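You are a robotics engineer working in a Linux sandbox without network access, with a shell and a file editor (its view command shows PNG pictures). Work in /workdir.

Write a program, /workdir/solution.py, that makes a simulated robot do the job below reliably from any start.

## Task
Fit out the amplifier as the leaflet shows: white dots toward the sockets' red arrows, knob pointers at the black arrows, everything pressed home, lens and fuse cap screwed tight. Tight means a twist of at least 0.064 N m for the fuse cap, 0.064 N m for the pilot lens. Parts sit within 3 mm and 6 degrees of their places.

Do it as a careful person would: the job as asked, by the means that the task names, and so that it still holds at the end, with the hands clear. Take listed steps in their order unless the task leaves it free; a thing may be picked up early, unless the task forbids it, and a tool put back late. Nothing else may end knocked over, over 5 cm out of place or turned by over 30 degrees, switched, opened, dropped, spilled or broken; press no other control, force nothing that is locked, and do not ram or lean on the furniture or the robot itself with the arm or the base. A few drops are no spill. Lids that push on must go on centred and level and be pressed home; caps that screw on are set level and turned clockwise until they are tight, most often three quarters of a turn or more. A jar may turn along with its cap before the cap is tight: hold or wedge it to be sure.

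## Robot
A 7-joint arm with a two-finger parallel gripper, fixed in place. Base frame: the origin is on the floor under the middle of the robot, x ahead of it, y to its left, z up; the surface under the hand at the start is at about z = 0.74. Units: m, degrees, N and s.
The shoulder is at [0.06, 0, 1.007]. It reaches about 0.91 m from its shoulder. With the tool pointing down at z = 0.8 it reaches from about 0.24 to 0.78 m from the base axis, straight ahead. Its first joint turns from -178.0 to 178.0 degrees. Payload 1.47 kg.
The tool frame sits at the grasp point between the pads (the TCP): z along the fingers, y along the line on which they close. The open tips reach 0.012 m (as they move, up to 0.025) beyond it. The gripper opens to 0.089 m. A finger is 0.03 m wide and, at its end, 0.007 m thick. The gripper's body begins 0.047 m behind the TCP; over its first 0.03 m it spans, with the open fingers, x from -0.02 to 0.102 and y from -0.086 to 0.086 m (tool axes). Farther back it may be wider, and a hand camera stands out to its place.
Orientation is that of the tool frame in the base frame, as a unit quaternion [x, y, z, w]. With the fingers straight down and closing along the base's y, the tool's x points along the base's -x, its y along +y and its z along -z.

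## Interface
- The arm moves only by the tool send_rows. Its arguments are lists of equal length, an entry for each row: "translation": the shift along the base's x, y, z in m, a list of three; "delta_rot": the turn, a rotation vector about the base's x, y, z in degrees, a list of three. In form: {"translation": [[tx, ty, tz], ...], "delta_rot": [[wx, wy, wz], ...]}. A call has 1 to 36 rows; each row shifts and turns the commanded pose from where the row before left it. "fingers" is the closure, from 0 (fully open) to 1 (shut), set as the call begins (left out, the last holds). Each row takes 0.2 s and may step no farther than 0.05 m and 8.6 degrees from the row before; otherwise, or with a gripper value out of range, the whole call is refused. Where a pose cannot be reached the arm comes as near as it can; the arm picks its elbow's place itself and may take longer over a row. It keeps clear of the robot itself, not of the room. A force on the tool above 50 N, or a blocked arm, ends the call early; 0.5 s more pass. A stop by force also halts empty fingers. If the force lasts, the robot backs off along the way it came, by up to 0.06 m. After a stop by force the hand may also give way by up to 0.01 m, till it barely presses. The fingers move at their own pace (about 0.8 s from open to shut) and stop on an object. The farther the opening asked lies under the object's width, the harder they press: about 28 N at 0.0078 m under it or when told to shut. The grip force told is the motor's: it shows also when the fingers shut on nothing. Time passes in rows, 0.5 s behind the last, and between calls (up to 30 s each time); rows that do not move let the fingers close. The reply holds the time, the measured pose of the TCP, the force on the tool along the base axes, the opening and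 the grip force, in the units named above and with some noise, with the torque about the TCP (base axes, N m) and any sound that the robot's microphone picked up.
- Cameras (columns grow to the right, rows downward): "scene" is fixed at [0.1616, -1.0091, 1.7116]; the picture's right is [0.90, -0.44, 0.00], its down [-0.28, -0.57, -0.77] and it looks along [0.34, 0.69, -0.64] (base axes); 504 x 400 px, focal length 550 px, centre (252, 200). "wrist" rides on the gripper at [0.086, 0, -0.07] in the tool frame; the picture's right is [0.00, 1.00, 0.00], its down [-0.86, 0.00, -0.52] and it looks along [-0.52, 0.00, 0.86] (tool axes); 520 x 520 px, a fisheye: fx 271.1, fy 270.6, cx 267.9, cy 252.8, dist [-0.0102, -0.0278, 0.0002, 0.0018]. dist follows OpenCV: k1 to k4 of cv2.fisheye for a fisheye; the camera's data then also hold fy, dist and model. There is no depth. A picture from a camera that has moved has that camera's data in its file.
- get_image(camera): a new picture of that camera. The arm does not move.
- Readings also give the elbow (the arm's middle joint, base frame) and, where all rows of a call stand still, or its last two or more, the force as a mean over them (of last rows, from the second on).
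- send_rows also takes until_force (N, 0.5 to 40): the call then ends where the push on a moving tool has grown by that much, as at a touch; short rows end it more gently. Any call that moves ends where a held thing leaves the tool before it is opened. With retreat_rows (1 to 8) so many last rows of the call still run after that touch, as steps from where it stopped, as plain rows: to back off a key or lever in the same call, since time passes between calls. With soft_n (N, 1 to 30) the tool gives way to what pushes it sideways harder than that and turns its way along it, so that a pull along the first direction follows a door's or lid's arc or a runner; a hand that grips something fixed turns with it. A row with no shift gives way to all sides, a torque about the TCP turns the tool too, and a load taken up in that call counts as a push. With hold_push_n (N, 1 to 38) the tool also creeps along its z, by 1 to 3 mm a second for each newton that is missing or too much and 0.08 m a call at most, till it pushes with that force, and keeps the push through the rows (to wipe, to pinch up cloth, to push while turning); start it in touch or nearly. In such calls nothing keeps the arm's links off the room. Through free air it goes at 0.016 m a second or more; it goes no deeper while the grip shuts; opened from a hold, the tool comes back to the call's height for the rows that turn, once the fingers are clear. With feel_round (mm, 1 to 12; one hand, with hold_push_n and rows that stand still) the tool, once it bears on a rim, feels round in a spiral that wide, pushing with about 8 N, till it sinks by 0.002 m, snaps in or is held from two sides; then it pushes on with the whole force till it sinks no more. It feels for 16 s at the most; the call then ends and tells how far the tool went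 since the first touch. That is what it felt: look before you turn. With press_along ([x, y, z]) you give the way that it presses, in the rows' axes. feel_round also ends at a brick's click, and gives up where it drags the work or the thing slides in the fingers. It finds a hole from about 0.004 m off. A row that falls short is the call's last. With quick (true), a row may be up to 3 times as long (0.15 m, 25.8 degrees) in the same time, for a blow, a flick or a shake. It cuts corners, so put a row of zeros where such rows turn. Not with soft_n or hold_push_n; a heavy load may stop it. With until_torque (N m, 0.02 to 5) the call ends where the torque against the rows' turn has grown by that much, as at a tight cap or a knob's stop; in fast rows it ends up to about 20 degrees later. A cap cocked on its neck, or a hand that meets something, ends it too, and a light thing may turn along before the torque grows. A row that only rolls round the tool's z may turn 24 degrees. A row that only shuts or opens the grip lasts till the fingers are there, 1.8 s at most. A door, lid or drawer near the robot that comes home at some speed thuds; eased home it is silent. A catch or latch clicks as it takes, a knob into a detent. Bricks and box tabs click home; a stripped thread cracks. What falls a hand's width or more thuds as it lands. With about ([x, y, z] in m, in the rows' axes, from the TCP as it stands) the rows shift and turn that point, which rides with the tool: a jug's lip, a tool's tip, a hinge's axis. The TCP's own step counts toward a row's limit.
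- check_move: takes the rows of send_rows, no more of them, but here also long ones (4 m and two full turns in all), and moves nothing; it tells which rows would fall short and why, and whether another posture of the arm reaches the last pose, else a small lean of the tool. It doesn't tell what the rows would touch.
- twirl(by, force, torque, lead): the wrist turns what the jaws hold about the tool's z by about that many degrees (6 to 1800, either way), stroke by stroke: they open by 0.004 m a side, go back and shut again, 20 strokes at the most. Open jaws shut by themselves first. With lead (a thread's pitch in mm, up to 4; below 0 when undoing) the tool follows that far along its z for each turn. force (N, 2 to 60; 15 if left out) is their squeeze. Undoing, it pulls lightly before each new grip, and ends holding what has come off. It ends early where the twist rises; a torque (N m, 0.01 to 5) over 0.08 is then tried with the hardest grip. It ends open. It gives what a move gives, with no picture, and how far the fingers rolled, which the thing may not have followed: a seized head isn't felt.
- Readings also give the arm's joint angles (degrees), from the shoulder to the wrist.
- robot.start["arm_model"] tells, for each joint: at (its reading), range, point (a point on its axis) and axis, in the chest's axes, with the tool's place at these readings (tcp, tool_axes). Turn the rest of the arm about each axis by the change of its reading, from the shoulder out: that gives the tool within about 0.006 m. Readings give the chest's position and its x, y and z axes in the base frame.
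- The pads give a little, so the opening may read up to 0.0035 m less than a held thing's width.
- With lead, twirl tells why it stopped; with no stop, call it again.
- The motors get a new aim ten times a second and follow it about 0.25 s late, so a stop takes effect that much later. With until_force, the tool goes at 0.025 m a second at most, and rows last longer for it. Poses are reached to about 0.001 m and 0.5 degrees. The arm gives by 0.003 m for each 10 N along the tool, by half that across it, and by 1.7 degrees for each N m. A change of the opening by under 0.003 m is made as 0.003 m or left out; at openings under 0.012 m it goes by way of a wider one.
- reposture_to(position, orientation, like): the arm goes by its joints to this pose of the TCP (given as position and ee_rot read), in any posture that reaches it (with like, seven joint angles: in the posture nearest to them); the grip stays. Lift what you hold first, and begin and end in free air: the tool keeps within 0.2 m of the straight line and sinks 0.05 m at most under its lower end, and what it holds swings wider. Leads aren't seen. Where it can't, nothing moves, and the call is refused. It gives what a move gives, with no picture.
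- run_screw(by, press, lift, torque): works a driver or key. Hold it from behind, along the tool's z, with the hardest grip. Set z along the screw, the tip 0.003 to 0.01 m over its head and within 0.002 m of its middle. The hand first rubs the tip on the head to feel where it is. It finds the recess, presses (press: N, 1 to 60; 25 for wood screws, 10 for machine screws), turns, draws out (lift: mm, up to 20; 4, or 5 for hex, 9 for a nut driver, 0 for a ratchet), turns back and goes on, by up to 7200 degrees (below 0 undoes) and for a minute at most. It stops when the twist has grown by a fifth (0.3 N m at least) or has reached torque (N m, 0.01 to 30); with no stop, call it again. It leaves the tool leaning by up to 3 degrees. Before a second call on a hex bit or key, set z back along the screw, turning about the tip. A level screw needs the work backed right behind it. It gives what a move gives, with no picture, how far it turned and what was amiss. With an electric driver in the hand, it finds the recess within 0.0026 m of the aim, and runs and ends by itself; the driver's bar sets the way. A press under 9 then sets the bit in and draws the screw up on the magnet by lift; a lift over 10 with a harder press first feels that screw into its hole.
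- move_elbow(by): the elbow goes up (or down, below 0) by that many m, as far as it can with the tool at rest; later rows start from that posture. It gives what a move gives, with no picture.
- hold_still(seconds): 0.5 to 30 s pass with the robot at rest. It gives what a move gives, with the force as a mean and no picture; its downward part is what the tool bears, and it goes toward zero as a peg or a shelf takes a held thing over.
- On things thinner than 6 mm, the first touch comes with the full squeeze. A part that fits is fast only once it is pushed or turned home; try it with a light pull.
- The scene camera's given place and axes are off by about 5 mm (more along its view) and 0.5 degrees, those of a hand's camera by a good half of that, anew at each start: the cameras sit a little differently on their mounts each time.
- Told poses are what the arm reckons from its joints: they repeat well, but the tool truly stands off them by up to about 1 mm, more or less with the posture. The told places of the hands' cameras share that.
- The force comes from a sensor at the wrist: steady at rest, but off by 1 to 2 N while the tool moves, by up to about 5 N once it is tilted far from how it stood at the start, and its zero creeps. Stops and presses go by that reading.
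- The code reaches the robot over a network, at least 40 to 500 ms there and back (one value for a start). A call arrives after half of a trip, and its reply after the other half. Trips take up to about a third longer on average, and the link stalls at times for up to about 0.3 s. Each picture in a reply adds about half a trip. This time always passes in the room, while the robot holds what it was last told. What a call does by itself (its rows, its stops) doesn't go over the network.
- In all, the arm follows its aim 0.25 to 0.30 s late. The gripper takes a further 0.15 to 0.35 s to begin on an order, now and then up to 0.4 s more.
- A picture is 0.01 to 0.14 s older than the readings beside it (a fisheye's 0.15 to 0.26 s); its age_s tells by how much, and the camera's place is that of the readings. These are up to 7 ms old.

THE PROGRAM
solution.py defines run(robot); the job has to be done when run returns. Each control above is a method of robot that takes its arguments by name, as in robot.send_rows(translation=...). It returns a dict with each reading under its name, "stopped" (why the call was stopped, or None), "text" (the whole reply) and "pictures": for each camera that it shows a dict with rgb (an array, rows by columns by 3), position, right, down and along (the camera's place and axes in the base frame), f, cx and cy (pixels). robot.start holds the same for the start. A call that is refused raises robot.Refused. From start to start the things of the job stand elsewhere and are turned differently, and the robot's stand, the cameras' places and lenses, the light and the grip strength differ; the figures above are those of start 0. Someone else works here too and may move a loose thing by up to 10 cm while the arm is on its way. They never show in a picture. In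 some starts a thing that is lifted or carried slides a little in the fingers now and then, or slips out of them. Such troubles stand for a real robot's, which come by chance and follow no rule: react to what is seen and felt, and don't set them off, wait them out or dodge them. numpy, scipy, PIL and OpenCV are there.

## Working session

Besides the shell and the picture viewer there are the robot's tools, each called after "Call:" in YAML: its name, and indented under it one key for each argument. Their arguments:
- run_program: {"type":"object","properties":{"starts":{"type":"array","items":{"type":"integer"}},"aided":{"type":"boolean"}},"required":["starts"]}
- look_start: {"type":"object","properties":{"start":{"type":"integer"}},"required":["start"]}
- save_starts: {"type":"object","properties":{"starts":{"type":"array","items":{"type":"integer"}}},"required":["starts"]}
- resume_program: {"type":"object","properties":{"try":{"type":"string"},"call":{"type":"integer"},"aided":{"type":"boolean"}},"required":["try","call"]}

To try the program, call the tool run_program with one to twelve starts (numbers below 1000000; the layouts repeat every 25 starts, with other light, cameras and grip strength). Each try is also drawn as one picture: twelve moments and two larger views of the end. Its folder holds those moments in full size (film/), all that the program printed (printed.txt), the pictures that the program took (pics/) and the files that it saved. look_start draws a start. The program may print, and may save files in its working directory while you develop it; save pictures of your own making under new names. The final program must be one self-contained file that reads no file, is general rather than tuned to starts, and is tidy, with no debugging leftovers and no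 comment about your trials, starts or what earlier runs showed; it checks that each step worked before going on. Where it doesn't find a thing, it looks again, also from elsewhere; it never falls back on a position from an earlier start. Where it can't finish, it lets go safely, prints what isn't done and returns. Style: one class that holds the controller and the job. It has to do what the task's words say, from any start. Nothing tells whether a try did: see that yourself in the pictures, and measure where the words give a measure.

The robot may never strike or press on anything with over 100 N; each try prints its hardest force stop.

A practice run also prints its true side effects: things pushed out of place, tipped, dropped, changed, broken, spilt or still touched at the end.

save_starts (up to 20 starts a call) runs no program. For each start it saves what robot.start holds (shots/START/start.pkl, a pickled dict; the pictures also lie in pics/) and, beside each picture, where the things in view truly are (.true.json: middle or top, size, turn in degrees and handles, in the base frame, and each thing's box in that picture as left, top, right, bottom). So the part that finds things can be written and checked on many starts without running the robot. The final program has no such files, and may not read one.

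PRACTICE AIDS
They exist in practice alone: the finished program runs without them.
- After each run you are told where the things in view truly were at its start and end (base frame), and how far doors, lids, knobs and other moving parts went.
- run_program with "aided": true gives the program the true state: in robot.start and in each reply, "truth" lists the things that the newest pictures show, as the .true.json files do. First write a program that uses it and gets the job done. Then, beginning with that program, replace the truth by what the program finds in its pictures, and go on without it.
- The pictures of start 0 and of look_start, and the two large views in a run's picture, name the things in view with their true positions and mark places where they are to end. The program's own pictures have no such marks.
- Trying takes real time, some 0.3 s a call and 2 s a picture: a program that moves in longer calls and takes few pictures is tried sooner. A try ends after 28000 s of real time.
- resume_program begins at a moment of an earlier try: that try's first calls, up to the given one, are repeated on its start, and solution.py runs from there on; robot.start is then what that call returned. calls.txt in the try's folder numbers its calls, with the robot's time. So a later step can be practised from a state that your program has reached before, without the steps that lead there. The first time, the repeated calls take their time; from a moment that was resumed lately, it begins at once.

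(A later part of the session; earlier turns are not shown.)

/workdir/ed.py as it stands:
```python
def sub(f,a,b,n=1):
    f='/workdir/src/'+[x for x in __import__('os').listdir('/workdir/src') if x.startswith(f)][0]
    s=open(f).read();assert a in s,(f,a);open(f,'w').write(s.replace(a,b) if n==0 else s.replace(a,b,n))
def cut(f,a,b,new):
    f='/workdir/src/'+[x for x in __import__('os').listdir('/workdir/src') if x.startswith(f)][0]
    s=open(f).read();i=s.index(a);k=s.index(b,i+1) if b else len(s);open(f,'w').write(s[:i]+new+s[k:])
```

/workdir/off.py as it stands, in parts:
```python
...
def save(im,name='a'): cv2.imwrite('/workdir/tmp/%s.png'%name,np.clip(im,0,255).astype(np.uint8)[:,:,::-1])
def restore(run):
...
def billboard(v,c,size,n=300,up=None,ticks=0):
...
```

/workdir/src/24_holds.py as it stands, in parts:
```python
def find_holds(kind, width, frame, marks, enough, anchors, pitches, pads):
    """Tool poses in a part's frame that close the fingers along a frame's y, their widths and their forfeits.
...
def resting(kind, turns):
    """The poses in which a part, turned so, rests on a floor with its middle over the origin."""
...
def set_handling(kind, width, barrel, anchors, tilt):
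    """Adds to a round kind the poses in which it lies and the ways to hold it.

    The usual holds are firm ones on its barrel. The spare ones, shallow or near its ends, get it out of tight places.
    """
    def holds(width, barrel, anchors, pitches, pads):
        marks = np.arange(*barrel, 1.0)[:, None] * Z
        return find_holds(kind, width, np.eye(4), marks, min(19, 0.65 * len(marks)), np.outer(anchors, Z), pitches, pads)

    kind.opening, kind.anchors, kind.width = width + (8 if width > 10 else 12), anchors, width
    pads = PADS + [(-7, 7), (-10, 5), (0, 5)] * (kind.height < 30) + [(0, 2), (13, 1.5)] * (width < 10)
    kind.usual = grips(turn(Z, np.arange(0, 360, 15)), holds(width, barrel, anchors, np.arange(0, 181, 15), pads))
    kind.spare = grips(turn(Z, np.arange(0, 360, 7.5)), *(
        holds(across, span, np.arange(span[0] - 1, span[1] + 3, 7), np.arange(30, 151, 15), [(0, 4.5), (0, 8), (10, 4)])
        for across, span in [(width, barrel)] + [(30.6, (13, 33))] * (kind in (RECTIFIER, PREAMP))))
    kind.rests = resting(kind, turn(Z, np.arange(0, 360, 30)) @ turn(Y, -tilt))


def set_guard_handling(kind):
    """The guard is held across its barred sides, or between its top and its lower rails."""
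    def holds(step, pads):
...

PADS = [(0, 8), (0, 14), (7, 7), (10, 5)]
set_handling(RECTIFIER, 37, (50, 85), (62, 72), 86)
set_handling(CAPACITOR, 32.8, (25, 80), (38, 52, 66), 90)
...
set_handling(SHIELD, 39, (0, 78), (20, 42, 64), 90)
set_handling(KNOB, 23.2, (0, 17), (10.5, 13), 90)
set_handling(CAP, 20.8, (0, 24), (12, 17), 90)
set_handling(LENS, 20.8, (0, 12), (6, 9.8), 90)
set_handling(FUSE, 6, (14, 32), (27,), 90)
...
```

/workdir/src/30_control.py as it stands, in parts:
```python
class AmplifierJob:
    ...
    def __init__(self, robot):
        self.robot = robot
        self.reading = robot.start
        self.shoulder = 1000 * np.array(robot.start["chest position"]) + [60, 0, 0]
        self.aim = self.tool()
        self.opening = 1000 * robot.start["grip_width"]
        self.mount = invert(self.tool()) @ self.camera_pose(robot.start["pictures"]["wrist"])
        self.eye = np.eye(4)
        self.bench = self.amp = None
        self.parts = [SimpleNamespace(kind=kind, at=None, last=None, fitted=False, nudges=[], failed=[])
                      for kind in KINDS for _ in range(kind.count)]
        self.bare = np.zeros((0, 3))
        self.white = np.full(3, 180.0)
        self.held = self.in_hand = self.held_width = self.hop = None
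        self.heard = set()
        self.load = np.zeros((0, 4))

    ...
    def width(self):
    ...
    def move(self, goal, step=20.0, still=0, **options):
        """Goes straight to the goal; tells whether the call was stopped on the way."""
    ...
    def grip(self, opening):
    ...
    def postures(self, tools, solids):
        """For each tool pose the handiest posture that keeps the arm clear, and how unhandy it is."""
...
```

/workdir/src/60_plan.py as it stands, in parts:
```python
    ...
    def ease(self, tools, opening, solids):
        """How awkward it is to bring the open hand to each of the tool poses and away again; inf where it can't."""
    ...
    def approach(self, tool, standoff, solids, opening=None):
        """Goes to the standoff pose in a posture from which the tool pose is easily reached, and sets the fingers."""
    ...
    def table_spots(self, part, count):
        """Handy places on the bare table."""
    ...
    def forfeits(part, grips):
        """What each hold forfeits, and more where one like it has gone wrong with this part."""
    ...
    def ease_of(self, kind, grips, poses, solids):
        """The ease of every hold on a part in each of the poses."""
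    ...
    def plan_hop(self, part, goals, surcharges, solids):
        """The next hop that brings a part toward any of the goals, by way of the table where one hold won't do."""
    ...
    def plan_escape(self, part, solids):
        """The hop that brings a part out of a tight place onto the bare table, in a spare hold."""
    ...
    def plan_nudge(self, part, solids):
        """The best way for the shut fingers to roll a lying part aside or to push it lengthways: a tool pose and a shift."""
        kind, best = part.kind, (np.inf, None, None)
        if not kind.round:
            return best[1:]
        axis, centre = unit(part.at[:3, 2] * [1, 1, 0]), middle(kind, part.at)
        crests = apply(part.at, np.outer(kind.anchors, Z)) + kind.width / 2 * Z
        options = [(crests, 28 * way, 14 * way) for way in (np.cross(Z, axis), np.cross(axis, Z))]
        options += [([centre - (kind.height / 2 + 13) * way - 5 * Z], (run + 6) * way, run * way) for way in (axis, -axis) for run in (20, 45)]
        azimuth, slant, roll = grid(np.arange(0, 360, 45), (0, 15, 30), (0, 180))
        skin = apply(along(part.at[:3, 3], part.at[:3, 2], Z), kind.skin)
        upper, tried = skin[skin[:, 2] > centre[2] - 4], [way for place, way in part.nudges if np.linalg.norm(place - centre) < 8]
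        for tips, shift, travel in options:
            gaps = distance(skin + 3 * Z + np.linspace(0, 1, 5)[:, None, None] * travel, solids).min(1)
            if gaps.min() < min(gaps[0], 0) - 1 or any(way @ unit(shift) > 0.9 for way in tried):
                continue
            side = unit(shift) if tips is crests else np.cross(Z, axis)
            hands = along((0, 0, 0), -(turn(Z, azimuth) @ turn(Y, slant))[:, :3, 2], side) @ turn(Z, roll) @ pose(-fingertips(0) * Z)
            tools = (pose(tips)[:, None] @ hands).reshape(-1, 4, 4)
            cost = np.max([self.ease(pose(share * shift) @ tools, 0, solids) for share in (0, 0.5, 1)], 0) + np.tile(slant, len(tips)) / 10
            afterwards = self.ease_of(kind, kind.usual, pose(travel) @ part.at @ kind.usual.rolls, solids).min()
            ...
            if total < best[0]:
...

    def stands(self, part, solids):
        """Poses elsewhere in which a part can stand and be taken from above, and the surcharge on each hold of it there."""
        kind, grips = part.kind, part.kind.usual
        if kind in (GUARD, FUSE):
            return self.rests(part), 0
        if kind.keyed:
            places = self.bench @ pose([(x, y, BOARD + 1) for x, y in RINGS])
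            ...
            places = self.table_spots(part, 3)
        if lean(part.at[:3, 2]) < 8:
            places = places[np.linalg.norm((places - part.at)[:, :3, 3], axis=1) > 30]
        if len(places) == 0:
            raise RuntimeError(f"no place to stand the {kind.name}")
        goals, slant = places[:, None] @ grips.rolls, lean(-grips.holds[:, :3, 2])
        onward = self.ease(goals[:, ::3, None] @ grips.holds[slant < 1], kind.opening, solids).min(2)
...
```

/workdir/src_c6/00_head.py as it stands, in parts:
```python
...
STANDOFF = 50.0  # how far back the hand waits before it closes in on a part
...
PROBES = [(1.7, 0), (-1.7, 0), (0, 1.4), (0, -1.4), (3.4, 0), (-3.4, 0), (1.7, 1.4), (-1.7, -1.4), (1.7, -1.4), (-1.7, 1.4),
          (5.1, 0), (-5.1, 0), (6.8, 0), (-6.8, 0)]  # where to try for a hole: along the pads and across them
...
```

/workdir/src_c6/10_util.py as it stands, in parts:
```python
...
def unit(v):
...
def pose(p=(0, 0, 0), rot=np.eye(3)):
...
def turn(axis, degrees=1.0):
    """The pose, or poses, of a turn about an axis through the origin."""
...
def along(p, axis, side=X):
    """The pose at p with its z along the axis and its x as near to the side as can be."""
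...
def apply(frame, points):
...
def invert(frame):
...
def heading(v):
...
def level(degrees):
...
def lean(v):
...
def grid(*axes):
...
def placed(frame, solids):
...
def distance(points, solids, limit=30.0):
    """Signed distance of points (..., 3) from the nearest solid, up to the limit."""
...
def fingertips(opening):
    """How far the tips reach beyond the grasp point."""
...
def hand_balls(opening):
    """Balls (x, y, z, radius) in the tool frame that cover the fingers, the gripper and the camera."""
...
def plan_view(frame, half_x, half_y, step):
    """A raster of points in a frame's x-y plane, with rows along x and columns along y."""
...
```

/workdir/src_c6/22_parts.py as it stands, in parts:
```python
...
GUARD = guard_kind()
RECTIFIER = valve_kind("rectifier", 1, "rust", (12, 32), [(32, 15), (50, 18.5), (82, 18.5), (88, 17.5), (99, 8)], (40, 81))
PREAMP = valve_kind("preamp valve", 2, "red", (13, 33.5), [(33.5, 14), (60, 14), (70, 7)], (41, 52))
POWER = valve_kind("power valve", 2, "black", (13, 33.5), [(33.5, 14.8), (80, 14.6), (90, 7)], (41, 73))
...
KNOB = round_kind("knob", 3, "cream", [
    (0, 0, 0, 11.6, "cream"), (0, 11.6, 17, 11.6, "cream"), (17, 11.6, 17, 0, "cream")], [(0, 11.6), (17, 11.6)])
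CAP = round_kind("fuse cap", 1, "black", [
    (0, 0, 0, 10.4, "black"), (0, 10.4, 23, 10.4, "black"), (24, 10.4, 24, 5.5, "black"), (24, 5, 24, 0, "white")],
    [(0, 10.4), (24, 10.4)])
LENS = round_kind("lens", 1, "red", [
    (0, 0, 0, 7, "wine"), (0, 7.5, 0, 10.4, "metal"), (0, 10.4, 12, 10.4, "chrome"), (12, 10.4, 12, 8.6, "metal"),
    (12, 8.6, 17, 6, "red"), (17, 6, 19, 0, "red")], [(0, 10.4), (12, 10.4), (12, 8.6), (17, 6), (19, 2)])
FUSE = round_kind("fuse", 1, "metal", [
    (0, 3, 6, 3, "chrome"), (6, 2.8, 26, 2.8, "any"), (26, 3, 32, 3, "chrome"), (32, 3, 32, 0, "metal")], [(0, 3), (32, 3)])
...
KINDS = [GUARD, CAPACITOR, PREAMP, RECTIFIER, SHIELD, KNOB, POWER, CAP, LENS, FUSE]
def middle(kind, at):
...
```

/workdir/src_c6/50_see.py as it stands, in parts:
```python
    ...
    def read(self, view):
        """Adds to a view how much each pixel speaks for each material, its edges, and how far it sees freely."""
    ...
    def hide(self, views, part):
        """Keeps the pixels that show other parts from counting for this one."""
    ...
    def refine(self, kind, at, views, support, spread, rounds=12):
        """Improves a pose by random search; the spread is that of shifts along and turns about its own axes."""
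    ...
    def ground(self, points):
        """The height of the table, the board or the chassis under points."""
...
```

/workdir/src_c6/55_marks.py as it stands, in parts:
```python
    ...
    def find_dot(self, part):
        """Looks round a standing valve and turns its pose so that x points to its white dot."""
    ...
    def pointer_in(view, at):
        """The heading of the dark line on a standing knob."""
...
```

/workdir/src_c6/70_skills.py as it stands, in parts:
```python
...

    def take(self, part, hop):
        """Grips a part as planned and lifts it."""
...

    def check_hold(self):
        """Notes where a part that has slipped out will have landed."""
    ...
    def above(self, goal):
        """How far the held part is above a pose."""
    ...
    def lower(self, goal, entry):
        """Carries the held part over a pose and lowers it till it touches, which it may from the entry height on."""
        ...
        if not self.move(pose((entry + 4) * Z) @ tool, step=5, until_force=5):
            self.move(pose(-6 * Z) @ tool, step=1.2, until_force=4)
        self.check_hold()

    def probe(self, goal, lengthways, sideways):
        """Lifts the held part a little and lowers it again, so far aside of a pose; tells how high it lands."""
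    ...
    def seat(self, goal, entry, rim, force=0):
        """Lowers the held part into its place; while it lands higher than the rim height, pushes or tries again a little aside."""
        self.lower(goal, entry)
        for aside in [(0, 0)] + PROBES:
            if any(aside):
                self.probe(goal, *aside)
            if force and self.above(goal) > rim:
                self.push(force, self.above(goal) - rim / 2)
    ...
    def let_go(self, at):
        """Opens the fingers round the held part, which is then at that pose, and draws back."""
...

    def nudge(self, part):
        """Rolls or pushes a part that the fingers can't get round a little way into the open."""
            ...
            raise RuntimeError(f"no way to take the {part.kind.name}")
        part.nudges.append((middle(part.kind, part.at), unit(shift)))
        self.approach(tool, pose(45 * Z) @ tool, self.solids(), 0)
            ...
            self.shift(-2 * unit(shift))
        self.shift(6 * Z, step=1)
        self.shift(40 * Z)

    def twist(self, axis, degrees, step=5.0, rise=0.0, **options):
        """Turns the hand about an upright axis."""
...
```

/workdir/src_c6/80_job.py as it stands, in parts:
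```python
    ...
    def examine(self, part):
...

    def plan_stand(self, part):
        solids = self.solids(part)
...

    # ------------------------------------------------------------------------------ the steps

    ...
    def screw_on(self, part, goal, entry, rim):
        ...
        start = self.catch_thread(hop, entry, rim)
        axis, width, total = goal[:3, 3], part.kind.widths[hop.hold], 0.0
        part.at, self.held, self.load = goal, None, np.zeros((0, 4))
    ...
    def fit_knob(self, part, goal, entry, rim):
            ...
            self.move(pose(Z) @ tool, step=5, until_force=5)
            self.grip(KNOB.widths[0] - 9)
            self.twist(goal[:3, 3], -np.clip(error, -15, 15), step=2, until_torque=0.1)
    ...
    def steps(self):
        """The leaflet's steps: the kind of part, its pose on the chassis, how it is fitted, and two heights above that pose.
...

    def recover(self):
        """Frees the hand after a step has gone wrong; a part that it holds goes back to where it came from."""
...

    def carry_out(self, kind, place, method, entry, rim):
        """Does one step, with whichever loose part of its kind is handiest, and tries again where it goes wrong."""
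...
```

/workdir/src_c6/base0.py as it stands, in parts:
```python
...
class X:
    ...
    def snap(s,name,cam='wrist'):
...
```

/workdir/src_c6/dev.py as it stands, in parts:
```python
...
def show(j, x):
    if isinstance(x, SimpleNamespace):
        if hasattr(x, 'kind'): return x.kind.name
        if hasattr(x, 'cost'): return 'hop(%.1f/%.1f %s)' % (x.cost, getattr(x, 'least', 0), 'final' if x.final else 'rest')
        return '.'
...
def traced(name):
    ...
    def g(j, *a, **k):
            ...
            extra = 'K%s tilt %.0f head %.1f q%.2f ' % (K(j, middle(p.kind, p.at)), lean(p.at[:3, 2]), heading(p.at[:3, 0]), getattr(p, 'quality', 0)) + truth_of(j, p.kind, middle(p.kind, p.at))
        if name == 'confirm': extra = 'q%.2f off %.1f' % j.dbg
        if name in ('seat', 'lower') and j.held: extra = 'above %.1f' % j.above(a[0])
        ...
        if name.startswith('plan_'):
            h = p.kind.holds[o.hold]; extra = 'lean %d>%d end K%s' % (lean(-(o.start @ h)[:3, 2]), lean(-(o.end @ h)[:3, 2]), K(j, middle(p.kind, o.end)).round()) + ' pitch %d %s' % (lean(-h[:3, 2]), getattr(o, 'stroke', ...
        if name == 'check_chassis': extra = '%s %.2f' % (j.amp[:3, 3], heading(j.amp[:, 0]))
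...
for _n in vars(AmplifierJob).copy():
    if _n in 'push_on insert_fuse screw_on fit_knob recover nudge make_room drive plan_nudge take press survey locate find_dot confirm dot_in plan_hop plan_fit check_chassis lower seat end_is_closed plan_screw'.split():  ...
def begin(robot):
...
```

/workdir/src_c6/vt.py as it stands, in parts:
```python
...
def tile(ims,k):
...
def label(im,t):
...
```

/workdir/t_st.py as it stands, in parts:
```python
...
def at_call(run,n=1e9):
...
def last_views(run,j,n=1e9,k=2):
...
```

```bash
cd /workdir && python - <<'EOF'
from ed import *
sub('30','nudges=[], failed=[])','nudges=[], failed=[], doubts=[])')
sub('24',"set_handling(LENS, 20.8, (0, 12), (6, 9.8), 90)","set_handling(LENS, 20.8, (0, 12), (6, 9.8), 75)")
sub('24',"set_handling(KNOB, 23.2, (0, 17), (10.5, 13), 90)","set_handling(KNOB, 23.2, (0, 17), (6, 10.5, 13), 90)")
sub('24',"    kind.rests = resting(kind, turn(Z, np.arange(0, 360, 30)) @ turn(Y, -tilt))\n",
"""    kind.rests = resting(kind, turn(Z, np.arange(0, 360, 30)) @ turn(Y, -tilt))
    if kind in (KNOB, CAP, LENS):
        kind.rests = pose(7 * Z) @ kind.rests  # so that a finger's corner may reach below them
""")
cut('70','    def take(','    def check_hold','''    def take(self, hop):
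        """Grips a part as planned and lifts it; tells whether it was still there."""
        part, kind, tool = hop.part, hop.part.kind, hop.start @ hop.hold
        standoff = tool @ pose(-STANDOFF * Z)
        self.hop = hop
        self.approach(tool, standoff, self.solids(), kind.opening)
        if not self.confirm(part):
            return False
        if self.move(tool, step=5, until_force=7):
            if np.linalg.norm((self.tool() - tool)[:3, 3]) > 3.5:
                self.move(standoff)
                raise RuntimeError(f"the fingers met something on their way to the {kind.name}")
            self.shift(Z)
        self.grip(hop.width - 9)
        if abs(self.width() + 1 - hop.width) > min(4.5, hop.width / 2):
            self.grip(kind.opening)
            self.move(standoff)
            raise RuntimeError(f"the fingers missed the {kind.name}")
        self.in_hand = pose((invert(self.tool()) @ tool)[:3, 3] * [1, 0, 1]) @ invert(hop.hold)
        self.held, self.held_width, part.at = part, self.width(), None
        self.load = np.c_[apply(self.in_hand, kind.skin), np.full(len(kind.skin), 2.0)]
        self.heard.discard("snap")
        if self.shift(40 * Z, step=5, until_force=15):
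            self.check_hold()
            raise RuntimeError(f"the {kind.name} didn't come free")
        self.check_hold()
        return True

    def confirm(self, part):
        """Tells from the standoff whether a part still is where it was seen; it isn't doubted twice at one place."""
        view, centre, support = self.snap(), middle(part.kind, part.at), self.support(part)
        self.hide([view], part)
        here = self.refine(part.kind, part.at, [view], support, (0.5, 0.5, 0.5, 1, 1, 0), 3)[0]
        near = self.refine(part.kind, part.at, [view], support, (3, 3, 3, 3, 3, 0))[0]
        self.dbg = here, near
        if here > max(0.15, near - 0.15) or any(np.linalg.norm(centre - place) < 4 for place in part.doubts):
            return True
        part.doubts.append(centre)
        return False

''')
sub('70',"            self.move(pose(-6 * Z) @ tool, step=1.2, until_force=4)\n        self.check_hold()\n\n    def probe","            self.move(pose(-9 * Z) @ tool, step=1.2, until_force=4)\n        self.check_hold()\n\n    def probe")
sub('70',"        self.lower(goal, entry)\n        for aside in [(0, 0)] + PROBES:\n            if any(aside):","""        self.lower(goal, entry)
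        if self.above(goal) > entry + 8:
            raise RuntimeError(f"the {self.held.kind.name} touched too early")
        for aside in [(0, 0)] + PROBES:
            if any(aside):""")
cut('70','    def nudge(','        part.nudges.append','''    def lay_aside(self):
        """Lays the held part on the bare table, as flat as the hand allows."""
        kind = self.held.kind
        yaw, tip, roll = grid(np.arange(0, 360, 30), (0, 10, 20, 30), (0, 180))
        flat = turn(Y, tip - 90) @ turn(Z, roll) if kind.round else turn(X, 90 - tip) @ turn(Z, roll)
        rests = (self.table_spots(self.held, 3)[:, None] @ resting(kind, turn(Z, yaw) @ flat))
        cost = self.ease(rests @ invert(self.in_hand), kind.opening, self.solids()) + tip / 5
        if not np.isfinite(cost).any():
            raise RuntimeError(f"no place to lay the {kind.name} down")
        rest = rests[np.unravel_index(cost.argmin(), cost.shape)]
        self.lower(rest, 25)
        self.let_go(rest)

    def nudge(self, part):
        """Rolls or pushes a part a little way into the open; tells whether there was a way to."""
        tool, shift = self.plan_nudge(part, self.solids(part))
        if tool is None:
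            return False
''')
sub('70',"        self.shift(6 * Z, step=1)\n        self.shift(40 * Z)\n","        self.shift(6 * Z, step=1)\n        self.shift(40 * Z)\n        return True\n")
sub('60','''    def stands(self, part, solids):
        """Poses elsewhere in which a part can stand and be taken from above, and the surcharge on each hold of it there."""
        kind, grips = part.kind, part.kind.usual
        if kind in (GUARD, FUSE):
            return self.rests(part), 0
''','''    def stands(self, part, solids, shunned):
        """Poses away from a shunned part in which a part can stand and be taken from above, and a surcharge on each hold."""
        kind, grips = part.kind, part.kind.usual
''')
sub('60','''        if lean(part.at[:3, 2]) < 8:
            places = places[np.linalg.norm((places - part.at)[:, :3, 3], axis=1) > 30]
        if len(places) == 0:
            raise RuntimeError(f"no place to stand the {kind.name}")
''','''        if shunned is not part:
            places = places[np.linalg.norm(places[:, :3, 3] - middle(shunned.kind, shunned.at), axis=1) > 130]
        if lean(part.at[:3, 2]) < 8:
            places = places[np.linalg.norm((places - part.at)[:, :3, 3], axis=1) > 30]
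        if len(places) == 0 or kind in (GUARD, FUSE):
            return self.rests(part), 0
''')
cut('80','    def plan_stand','    # ------------------------------------------------------------------------------ the steps','''    def plan_stand(self, part, shunned=None):
        """The next hop toward a place where a part stands in the open."""
        solids = self.solids(part)
        hop = self.plan_hop(part, *self.stands(part, solids, shunned or part), solids)
        hop.final = False
        return hop if np.isfinite(hop.cost) else self.plan_escape(part, solids)

    def can_take(self, part, solids):
        return any(np.isfinite(self.ease_of(part.kind, grips, part.at @ grips.rolls, solids)).any()
                   for grips in (part.kind.usual, part.kind.spare))

    def move_away(self, other, part):
        """Takes a neighbour away from a part; tells whether there was a way to."""
        if not self.can_take(other, self.solids(other)):
            return False
        self.examine(other)
        hop = self.plan_stand(other, part)
        if np.isfinite(hop.cost) and self.take(hop):
            self.set_down(hop.end)
        return np.isfinite(hop.cost)

    def make_room(self, part):
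        """Moves the neighbour that keeps the fingers from a part; else nudges the part; else moves any neighbour."""
        others = [other for other in self.parts if other is not part and not other.fitted and other.at is not None]
        gaps = [distance(apply(other.at, other.kind.skin), placed(part.at, part.kind.solids), 99).min() for other in others]
        near = [others[index] for index in np.argsort(gaps) if gaps[index] < 70]
        if not (any(self.can_take(part, self.solids(part, other)) and self.move_away(other, part) for other in near)
                or self.nudge(part) or any(self.move_away(other, part) for other in near)
                or any(lean(other.at[:3, 2]) > 20 and self.nudge(other) for other in near)):
            raise RuntimeError(f"no way to take the {part.kind.name}")

    def plan_next(self, part, goal, views, may_move):
        """The next hop of a part on its way to its place; it may be moved first where that gives a better hold."""
        kind, solids = part.kind, self.solids(part)
        if kind in (GUARD, FUSE):
            hop = self.plan_hop(part, goal @ kind.usual.rolls, lean(-kind.usual.holds[:, :3, 2]) / 20, solids)
            return hop if np.isfinite(hop.cost) else self.plan_escape(part, solids)
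        if lean(part.at[:3, 2]) > 8:
            return self.plan_stand(part)
        if kind.keyed:
            self.find_dot(part)
        elif kind is KNOB:
            part.at = along(part.at[:3, 3], Z, sum(level(self.pointer_in(view, part.at)) for view in views))
        hop = (self.plan_screw if kind in (CAP, LENS) else self.plan_fit)(part, goal, solids)
        if not np.isfinite(hop.least):
            raise RuntimeError(f"the hand can't reach the {kind.name}'s place")
        if not np.isfinite(hop.cost) or (hop.cost > hop.least + 4 and may_move):
            other = self.plan_stand(part)
            hop = other if np.isfinite(other.cost) else hop
        return hop

    def fetch(self, part, goal):
        """Takes a part in a hold that suits its place, after standing it up or giving it room where need be."""
        may_move = True
        for _ in range(14):
            hop = self.plan_next(part, goal, self.examine(part), may_move)
            if not np.isfinite(hop.cost):
                self.make_room(part)
            elif self.take(hop):
                if hop.final:
                    return hop
                may_move &= lean(hop.start[:3, 2]) > 8
                self.set_down(hop.end)
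        raise RuntimeError(f"the {part.kind.name} couldn't be taken the right way")

''')
sub('80',"axis, width, total = goal[:3, 3], part.kind.widths[hop.hold], 0.0","axis, width, total = goal[:3, 3], hop.width, 0.0")
sub('80',"KNOB.widths[0] - 9","KNOB.width - 9")
cut('80','    def recover','    def carry_out','''    def put_back(self):
        """Gets rid of the held part: a valve is laid aside, anything else goes back to where it came from if it can."""
        ways = [lambda: self.set_down(self.hop.start)] * (not self.held.kind.keyed) + [self.lay_aside]
        for way in ways:
            try:
                self.check_hold()
                self.shift(70 * Z, step=5, until_force=25)
                self.check_hold()
                return way()
            except RuntimeError:
                if self.held is None:
                    return
        self.shift(-170 * Z, step=5, until_force=4)
        self.let_go(self.tool() @ self.in_hand)

    def recover(self):
        """Frees the hand after a step has gone wrong."""
        self.rest()
        self.aim = self.tool()
        if self.hop is not None:
            self.hop.part.failed.append(self.hop.hold)
        if self.held is not None:
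            self.put_back()
        self.shift(30 * Z, step=5, until_force=15)
        self.hop = None

''')
sub('dev',"h = p.kind.holds[o.hold];","h = o.hold; p = o.part;")
sub('dev',"if hasattr(x, 'kind'): return x.kind.name\n        if hasattr(x, 'cost'): return 'hop(%.1f/%.1f %s)' % (x.cost,","if hasattr(x, 'kind'): return x.kind.name\n        if hasattr(x, 'cost'): return x.part.kind.name[:5] + ' hop(%.1f/%.1f %s)' % (x.cost,")
sub('dev',"'q%.2f off %.1f' % j.dbg","'here %.2f near %.2f' % j.dbg")
sub('dev',"plan_hop plan_fit","plan_hop plan_escape lay_aside plan_fit")
EOF
cat > t_plan.py <<'EOF'
from t_st import *
def sim(j,tag):
    t0=time.time();o=[];txt=[]
    def take(hop):
        p=hop.part;h=hop.hold;esc=not any((h==x).all() for x in p.kind.usual.holds)
        txt.append('%s%s%.1f/%d>%d%s'%('' if p is cur else '['+p.kind.name[:3]+']','ESC'*esc,hop.cost,lean(-(hop.start@h)[:3,2]),lean(-(hop.end@h)[:3,2]),'s%d'%hop.stroke if hasattr(hop,'stroke') else ''));j.held=p;return True
    def set_down(at):
        k=j.held.kind
        if k in (KNOB,CAP,LENS):
            c=middle(k,at)*[1,1,0];c=c+j.ground(c)*Z
            at=pose(c) if lean(at[:3,2])<30 else pose(c)@resting(k,turn(Z,heading(at[:3,2]))@turn(Y,90))
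        j.held.at=at
    def nudge(p):
        tool,sh=j.plan_nudge(p,j.solids(p))
        if tool is None: return False
        p.nudges.append((middle(p.kind,p.at),unit(sh)))
        roll=abs(unit(sh)@p.at[:3,2])<.3;txt.append(('' if p is cur else '['+p.kind.name[:3]+']')+('ROLL' if roll else 'PUSH'));p.at=pose(sh/2 if roll else sh-6*unit(sh))@p.at;return True
    j.take,j.set_down,j.nudge=take,set_down,nudge
    j.examine=lambda p:[0];j.find_dot=lambda p:None;j.pointer_in=lambda v,a:np.random.rand()*360
    done=[p.kind for p in j.parts if p.fitted]
    for k,pl,*_ in j.steps()[:LAST]:
        if k in done: done.remove(k);continue
        cur=[p for p in j.parts if p.kind is k and not p.fitted][0];txt.clear()
        if cur.at is None: txt.append('missing')
        else:
            try: j.fetch(cur,j.amp@pl)
            except RuntimeError as e: txt.append('!!'+str(e)+str(apply(invert(j.amp),middle(k,cur.at)).round()))
        cur.at=j.amp@pl;cur.fitted=True;o.append(k.name[:3]+' '+' '.join(txt))
    print(tag,'%.0fs'%(time.time()-t0),' | '.join(o),flush=True)
def job_of(s):
    if ':' in s:
        r,n=s.split(':');j=at_call('runs/'+r,int(n))
    else:
        j=restore(f'runs/012_start{s}');j.bare=pickle.load(open(f'tmp/bare{s}.pkl','rb'))
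        for p,at in zip(j.parts,pickle.load(open(f'tmp/sur{s}.pkl','rb'))): p.at=at
    for p in j.parts: p.nudges,p.failed,p.doubts=[],[],[]
    return j
if __name__=='__main__':
    LAST=int(sys.argv[2]) if len(sys.argv)>2 else 99
    for s in sys.argv[1].split(','): sim(job_of(s),s)
EOF
for s in 0 1 2 3 5 11; do echo "$s $(grep -m1 -B3 '^! nudge no way' runs/023_start$s/log.txt | grep '> nudge')"; done
```

```text
0 > nudge rectifier call 50
1 > nudge capacitor call 146
2 > nudge preamp valve call 191
3 > nudge rectifier call 79
5 > nudge power valve call 642
11 > nudge power valve call 317
```

```bash
cd /workdir && (python t_plan.py 023_start0:50,023_start1:146,023_start2:191 9 > tmp/p1.txt 2>&1 & python t_plan.py 023_start3:79,023_start5:642,023_start11:317 9 > tmp/p2.txt 2>&1; wait); cat tmp/p1.txt tmp/p2.txt
```

```text
023_start0:50 51s rec ESC1.2/13>11 3.4/56>30 0.7/0>0 | cap 10.8/31>30 4.5/60>30 0.7/0>0 | pre ESC1.7/15>3 4.5/63>30 0.6/0>0 | pre 6.3/26>60 0.6/0>0 | pow 0.9/0>0 | pow 7.2/21>75 0.7/0>0 | shi 2.9/29>60 0.5/0>0 | shi 6.3/6>15 2.5/30>60 0.5/0>0 | gua 10.7/29>60 3.9/75>15
023_start1:146 43s cap ROLL ESC2.7/22>0 4.7/30>60 0.5/0>0 | pre 4.8/48>45 0.7/0>0 | pre 4.0/19>60 0.6/0>0 | pow 5.6/15>75 0.4/0>0 | pow 9.2/10>16 4.7/46>45 0.5/0>0 | shi 6.0/6>15 2.2/45>45 0.6/0>0 | shi 6.0/6>0 2.4/30>60 0.6/0>0 | gua 2.0/15>15
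023_start2:191 52s pre 9.6/18>12 4.5/63>30 0.6/0>0 | pre [shi]5.9/14>0 [kno]2.3/0>0 !!no way to take the preamp valve[ 77. 195. 763.] | pow 11.2/21>14 4.4/61>30 0.4/0>0 | pow 8.5/0>1 4.3/61>30 0.3/0>0 | shi 2.8/44>45 0.6/0>0 | shi 2.2/30>60 0.4/0>0 | gua 0.6/0>0
023_start3:79 45s rec !!no way to take the rectifier[ 208. -186.  760.] | cap ESC2.4/30>30 4.9/60>30 0.6/0>0 | pre 9.4/11>12 4.0/63>30 0.6/0>0 | pre 11.2/18>12 4.0/63>30 0.7/0>0 | pow 9.9/14>1 4.1/61>30 0.7/0>0 | pow ESC3.3/7>1 4.1/61>30 0.6/0>0 | shi 6.7/15>15 2.6/30>60 0.5/0>0 | shi 3.8/45>45 0.5/0>0 | gua 2.2/15>15
023_start5:642 88s pow [gua]0.8/0>0 [fus]1.7/0>0 !!no way to take the power valve[ -13. -191.  763.] | pow ESC4.2/14>14 5.5/16>75 0.6/0>0 | shi 4.1/20>75 0.7/0>0 | shi missing | gua 9.1/45>45 3.9/75>15
023_start11:317 63s pow ESC3.9/15>14 5.5/16>75 0.6/0>0 | pow [gua]0.9/16>0 PUSH 8.5/3>1 4.0/61>30 0.6/0>0 | shi 4.0/14>75 0.4/0>0 | shi 3.8/19>75 0.4/0>0 | gua 9.3/45>45 3.8/60>30
```

```bash
cd /workdir && cat > t_map.py <<'EOF'
from t_plan import *
def hmap(j,c,R=110,s=3):
    P=plan_view(pose(c*[1,1,0],j.amp[:3,:3]),R,R,1/s*1.0);S=j.solids()
    H=np.zeros(P.shape[:2])
    for z in np.arange(738,830,3.):
        Q=P[::2,::2].copy();Q[...,2]=z;d=distance(Q,S,3)<0
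        H[cv2.resize(np.uint8(d),H.shape[::-1],interpolation=0)>0]=z
    im=cv2.applyColorMap(np.uint8(np.clip((H-738)*2.8,0,255)),cv2.COLORMAP_TURBO)[::-1,::-1,::-1]
    return im
if __name__=='__main__':
    ims=[]
    for a in sys.argv[1].split(','):
        r,n,x,y=a.split(':');j=job_of(r+':'+n);c=apply(j.amp,(float(x),float(y),760))
        ims.append(label(cv2.resize(hmap(j,c),(440,440)),a))
    for a in sys.argv[1].split(','):
        r,n,x,y=a.split(':');j=job_of(r+':'+n);c=apply(j.amp,(float(x),float(y),760))
        ims.append(billboard(last_views('runs/'+r,j,int(n),2)[0],c,220,440,j.amp[:3,0]))
    save(tile(ims,len(ims)//2))
EOF
python t_map.py 023_start2:191:77:195,023_start3:79:208:-186,023_start5:642:-13:-191
```

```text
(no output)
```

View /workdir/tmp/a.png

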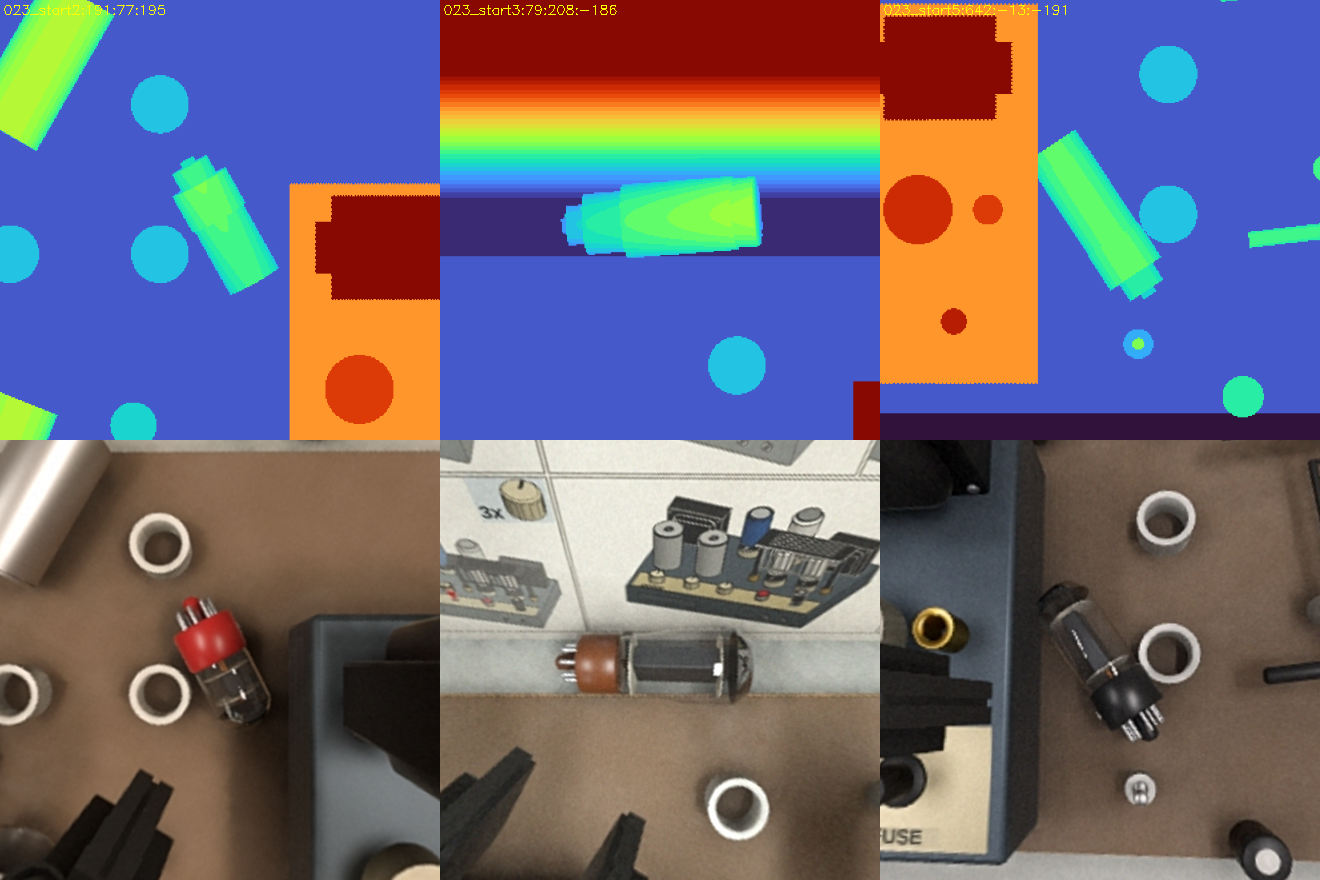

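```bash
cd /workdir && cat > t_gap.py <<'EOF'
from t_plan import *
for a in sys.argv[1].split(','):
    r,n,x,y=a.split(':');j=job_of(r+':'+n);c=apply(j.amp,(float(x),float(y),760))
    p=min([p for p in j.parts if p.at is not None],key=lambda p:np.linalg.norm(middle(p.kind,p.at)-c));k=p.kind;S=j.solids(p);print('==',a)
    spans={RECTIFIER.name:[(37,50,85),(30.6,13,33)],PREAMP.name:[(28,34,61),(30.6,13,33)],POWER.name:[(30.6,13,81)]}[k.name]
    for depth in (4.5,2,0):
      for margin in (8,5):
        best=[]
        for w,z0,z1 in spans:
            z,pitch,flip,roll=grid(np.arange(z0-6,z1+7,4),np.arange(45,136,15),(0,180),np.arange(-45,46,5))
            up=along(p.at[:3,3],p.at[:3,2],Z)
            T=up@turn(Z,roll)@pose(np.outer(z,Z))@turn(Y,180+pitch)@turn(Z,flip)@pose((depth-fingertips(w))*Z)
            B=hand_balls(w+margin);G=distance(apply(T,B[:,:3]),S,70)-B[:,3]-3*(B[:,2]<-30)
            g=G.min(1);ok=np.isfinite(j.postures(T,S)[1]);g[~ok]=-99;i=g.argmax()
            best.append((round(g[i],1),w,z[i],pitch[i],flip[i],roll[i],B[G[i].argmin()].round().tolist()))
        print(depth,margin,[tuple(float(v) if not isinstance(v,list) else v for v in b) for b in best])
EOF
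python t_gap.py 023_start2:191:77:195,023_start3:79:208:-186,023_start5:642:-13:-191
```

```text
== 023_start2:191:77:195
4.5 8 [(-0.6, 28.0, 28.0, 105.0, 180.0, -5.0, [4.0, -22.0, 21.0, 4.0]), (2.7, 30.6, 7.0, 90.0, 180.0, -5.0, [-12.0, -23.0, 21.0, 4.0])]
4.5 5 [(-0.5, 28.0, 28.0, 105.0, 180.0, -5.0, [-4.0, -20.0, 21.0, 4.0]), (3.4, 30.6, 7.0, 105.0, 180.0, 20.0, [12.0, -21.0, 21.0, 4.0])]
2 8 [(1.6, 28.0, 28.0, 105.0, 180.0, -5.0, [4.0, -22.0, 21.0, 4.0]), (4.4, 30.6, 7.0, 90.0, 180.0, -5.0, [-12.0, -23.0, 21.0, 4.0])]
2 5 [(2.0, 28.0, 28.0, 105.0, 180.0, -5.0, [-4.0, -20.0, 21.0, 4.0]), (4.8, 30.6, 7.0, 90.0, 180.0, -5.0, [-12.0, -21.0, 21.0, 4.0])]
0 8 [(3.4, 28.0, 28.0, 105.0, 180.0, -5.0, [-8.0, 28.0, -20.0, 8.0]), (5.3, 30.6, 7.0, 90.0, 180.0, -5.0, [-46.0, 8.0, -88.0, 11.0])]
0 5 [(3.7, 28.0, 28.0, 105.0, 180.0, -5.0, [4.0, -20.0, 21.0, 4.0]), (5.3, 30.6, 7.0, 90.0, 180.0, -5.0, [-46.0, 8.0, -88.0, 11.0])]
== 023_start3:79:208:-186
4.5 8 [(-99.0, 37.0, 44.0, 45.0, 0.0, -45.0, [0.0, 0.0, -178.0, 56.0]), (-8.7, 30.6, 11.0, 120.0, 0.0, 15.0, [-12.0, 23.0, 21.0, 4.0])]
4.5 5 [(-99.0, 37.0, 44.0, 45.0, 0.0, -45.0, [0.0, 0.0, -178.0, 56.0]), (-7.2, 30.6, 11.0, 120.0, 0.0, 15.0, [-12.0, 21.0, 21.0, 4.0])]
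2 8 [(-99.0, 37.0, 44.0, 45.0, 0.0, -45.0, [0.0, 0.0, -178.0, 56.0]), (-5.2, 30.6, 23.0, 90.0, 0.0, 25.0, [-12.0, 23.0, 21.0, 4.0])]
2 5 [(-99.0, 37.0, 44.0, 45.0, 0.0, -45.0, [0.0, 0.0, -178.0, 56.0]), (-4.8, 30.6, 23.0, 90.0, 0.0, 25.0, [-12.0, 21.0, 21.0, 4.0])]
0 8 [(-99.0, 37.0, 44.0, 45.0, 0.0, -45.0, [0.0, 0.0, -178.0, 56.0]), (-2.8, 30.6, 27.0, 90.0, 0.0, 25.0, [-12.0, 23.0, 21.0, 4.0])]
0 5 [(-99.0, 37.0, 44.0, 45.0, 0.0, -45.0, [0.0, 0.0, -178.0, 56.0]), (-2.5, 30.6, 27.0, 90.0, 0.0, 25.0, [-12.0, 21.0, 21.0, 4.0])]
== 023_start5:642:-13:-191
4.5 8 [(2.1, 30.6, 7.0, 105.0, 0.0, -5.0, [12.0, 23.0, 21.0, 4.0])]
4.5 5 [(1.7, 30.6, 7.0, 105.0, 0.0, -5.0, [12.0, 21.0, 21.0, 4.0])]
2 8 [(3.5, 30.6, 15.0, 120.0, 0.0, -10.0, [-12.0, -23.0, 21.0, 4.0])]
2 5 [(2.7, 30.6, 11.0, 105.0, 0.0, -10.0, [0.0, -44.0, -35.0, 10.0])]
0 8 [(4.7, 30.6, 11.0, 105.0, 0.0, -5.0, [4.0, 23.0, 21.0, 4.0])]
0 5 [(4.6, 30.6, 11.0, 105.0, 0.0, -5.0, [4.0, 21.0, 21.0, 4.0])]
```

```bash
cd /workdir && python - <<'EOF'
from ed import *
cut('24','    def holds(width, barrel','    kind.rests = resting(kind, turn(Z, np.arange(0, 360, 30)) @ turn(Y, -tilt))','''    def holds(across, span, enough, anchors, pitches, pads):
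        return find_holds(kind, across, np.eye(4), np.arange(*span, 1.0)[:, None] * Z, enough, np.outer(anchors, Z), pitches, pads)

    kind.opening, kind.anchors, kind.width = width + (8 if width > 10 else 12), anchors, width
    pads = PADS + [(-7, 7), (-10, 5), (0, 5)] * (kind.height < 30) + [(0, 2), (13, 1.5)] * (width < 10)
    enough = min(19, 0.65 * (barrel[1] - barrel[0]))
    kind.usual = grips(turn(Z, np.arange(0, 360, 15)), holds(width, barrel, enough, anchors, np.arange(0, 181, 15), pads))
    kind.spare = grips(turn(Z, np.arange(0, 360, 7.5)), *(
        holds(across, span, 0.55 * enough, np.arange(span[0] - 7, span[1] + 8, 6), np.arange(30, 151, 15), SPARE_PADS)
        for across, span in [(width, barrel)] + [(30.6, (13, 33))] * (kind in (RECTIFIER, PREAMP))))
''')
sub('24',"PADS = [(0, 8), (0, 14), (7, 7), (10, 5)]\n","PADS, SPARE_PADS = [(0, 8), (0, 14), (7, 7), (10, 5)], [(0, 3.5), (0, 5), (0, 8), (10, 4)]\n")
sub('60',"grid(np.arange(0, 360, 45), (0, 15, 30), (0, 180))\n        skin","grid(np.arange(0, 360, 45), (0, 15, 30, 45), (0, 180))\n        skin")
sub('80',"any(self.move_away(other, part) for other in near)","any(other.kind is not FUSE and self.move_away(other, part) for other in near)")
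EOF
python - <<'EOF'
exec(open('/workdir/off.py').read())
for k in KINDS: print(k.name,len(k.usual.holds),len(k.spare.holds), np.percentile(k.spare.forfeits,(0,25,50,75,100)))
k=POWER;h=k.spare.holds;P=np.round(lean(-h[:,:3,2]));print(np.c_[h[P==90,:3,3],k.spare.forfeits[P==90]][::2][:12])
EOF
(python t_plan.py 023_start2:191 5 > tmp/p1.txt 2>&1 & python t_plan.py 023_start5:642,023_start3:79 6 > tmp/p2.txt 2>&1; wait); cat tmp/p1.txt tmp/p2.txt
```

```text
guard 1694 2694 [0.1 0.4 0.6 0.8 2.9]
capacitor 216 620 [0.  0.1 0.3 0.5 2.7]
preamp valve 156 630 [0.  0.2 0.4 1.1 3.2]
rectifier 128 624 [0.  0.2 0.6 2.5 6.8]
shield 202 770 [0.  0.2 0.3 0.5 2.6]
knob 458 304 [0.  0.1 0.1 0.2 2.2]
power valve 208 730 [0.  0.2 0.3 0.5 2.5]
fuse cap 304 364 [0.  0.1 0.2 0.7 2.1]
lens 314 258 [0.  0.1 0.1 0.2 2.4]
fuse 110 352 [0.  0.1 0.2 0.3 2.2]
[[19.4  0.   7.   2.2]
 [19.4  0.   7.   2.2]
 [20.9  0.  13.   1.6]
 [16.4  0.  13.   0.5]
 [19.4  0.  13.   0.5]
 [20.9  0.  19.   0.4]
 [16.4  0.  19.   0.4]
 [19.4  0.  19.   0.4]
 [20.9  0.  25.   0.4]
 [16.4  0.  25.   0.4]
 [19.4  0.  25.   0.4]
 [20.9  0.  31.   0.3]]
023_start2:191 19s pre 9.6/18>12 4.5/63>30 0.6/0>0 | pre ESC2.6/7>3 5.3/48>45 0.6/0>0 | pow 11.1/21>14 4.4/61>30 0.4/0>0
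023_start5:642 28s pow ESC8.0/60>59 5.8/61>30 0.7/0>0 | pow ESC2.6/14>14 5.8/61>30 0.7/0>0
023_start3:79 29s rec !!no way to take the rectifier[ 208. -186.  760.] | cap ESC1.7/16>15 4.4/60>30 0.6/0>0 | pre 9.4/11>12 4.0/63>30 0.6/0>0 | pre 11.2/18>12 4.0/63>30 0.7/0>0 | pow 9.9/14>1 4.1/61>30 0.7/0>0 | pow ESC2.0/0>1 4.1/61>30 0.6/0>0
```

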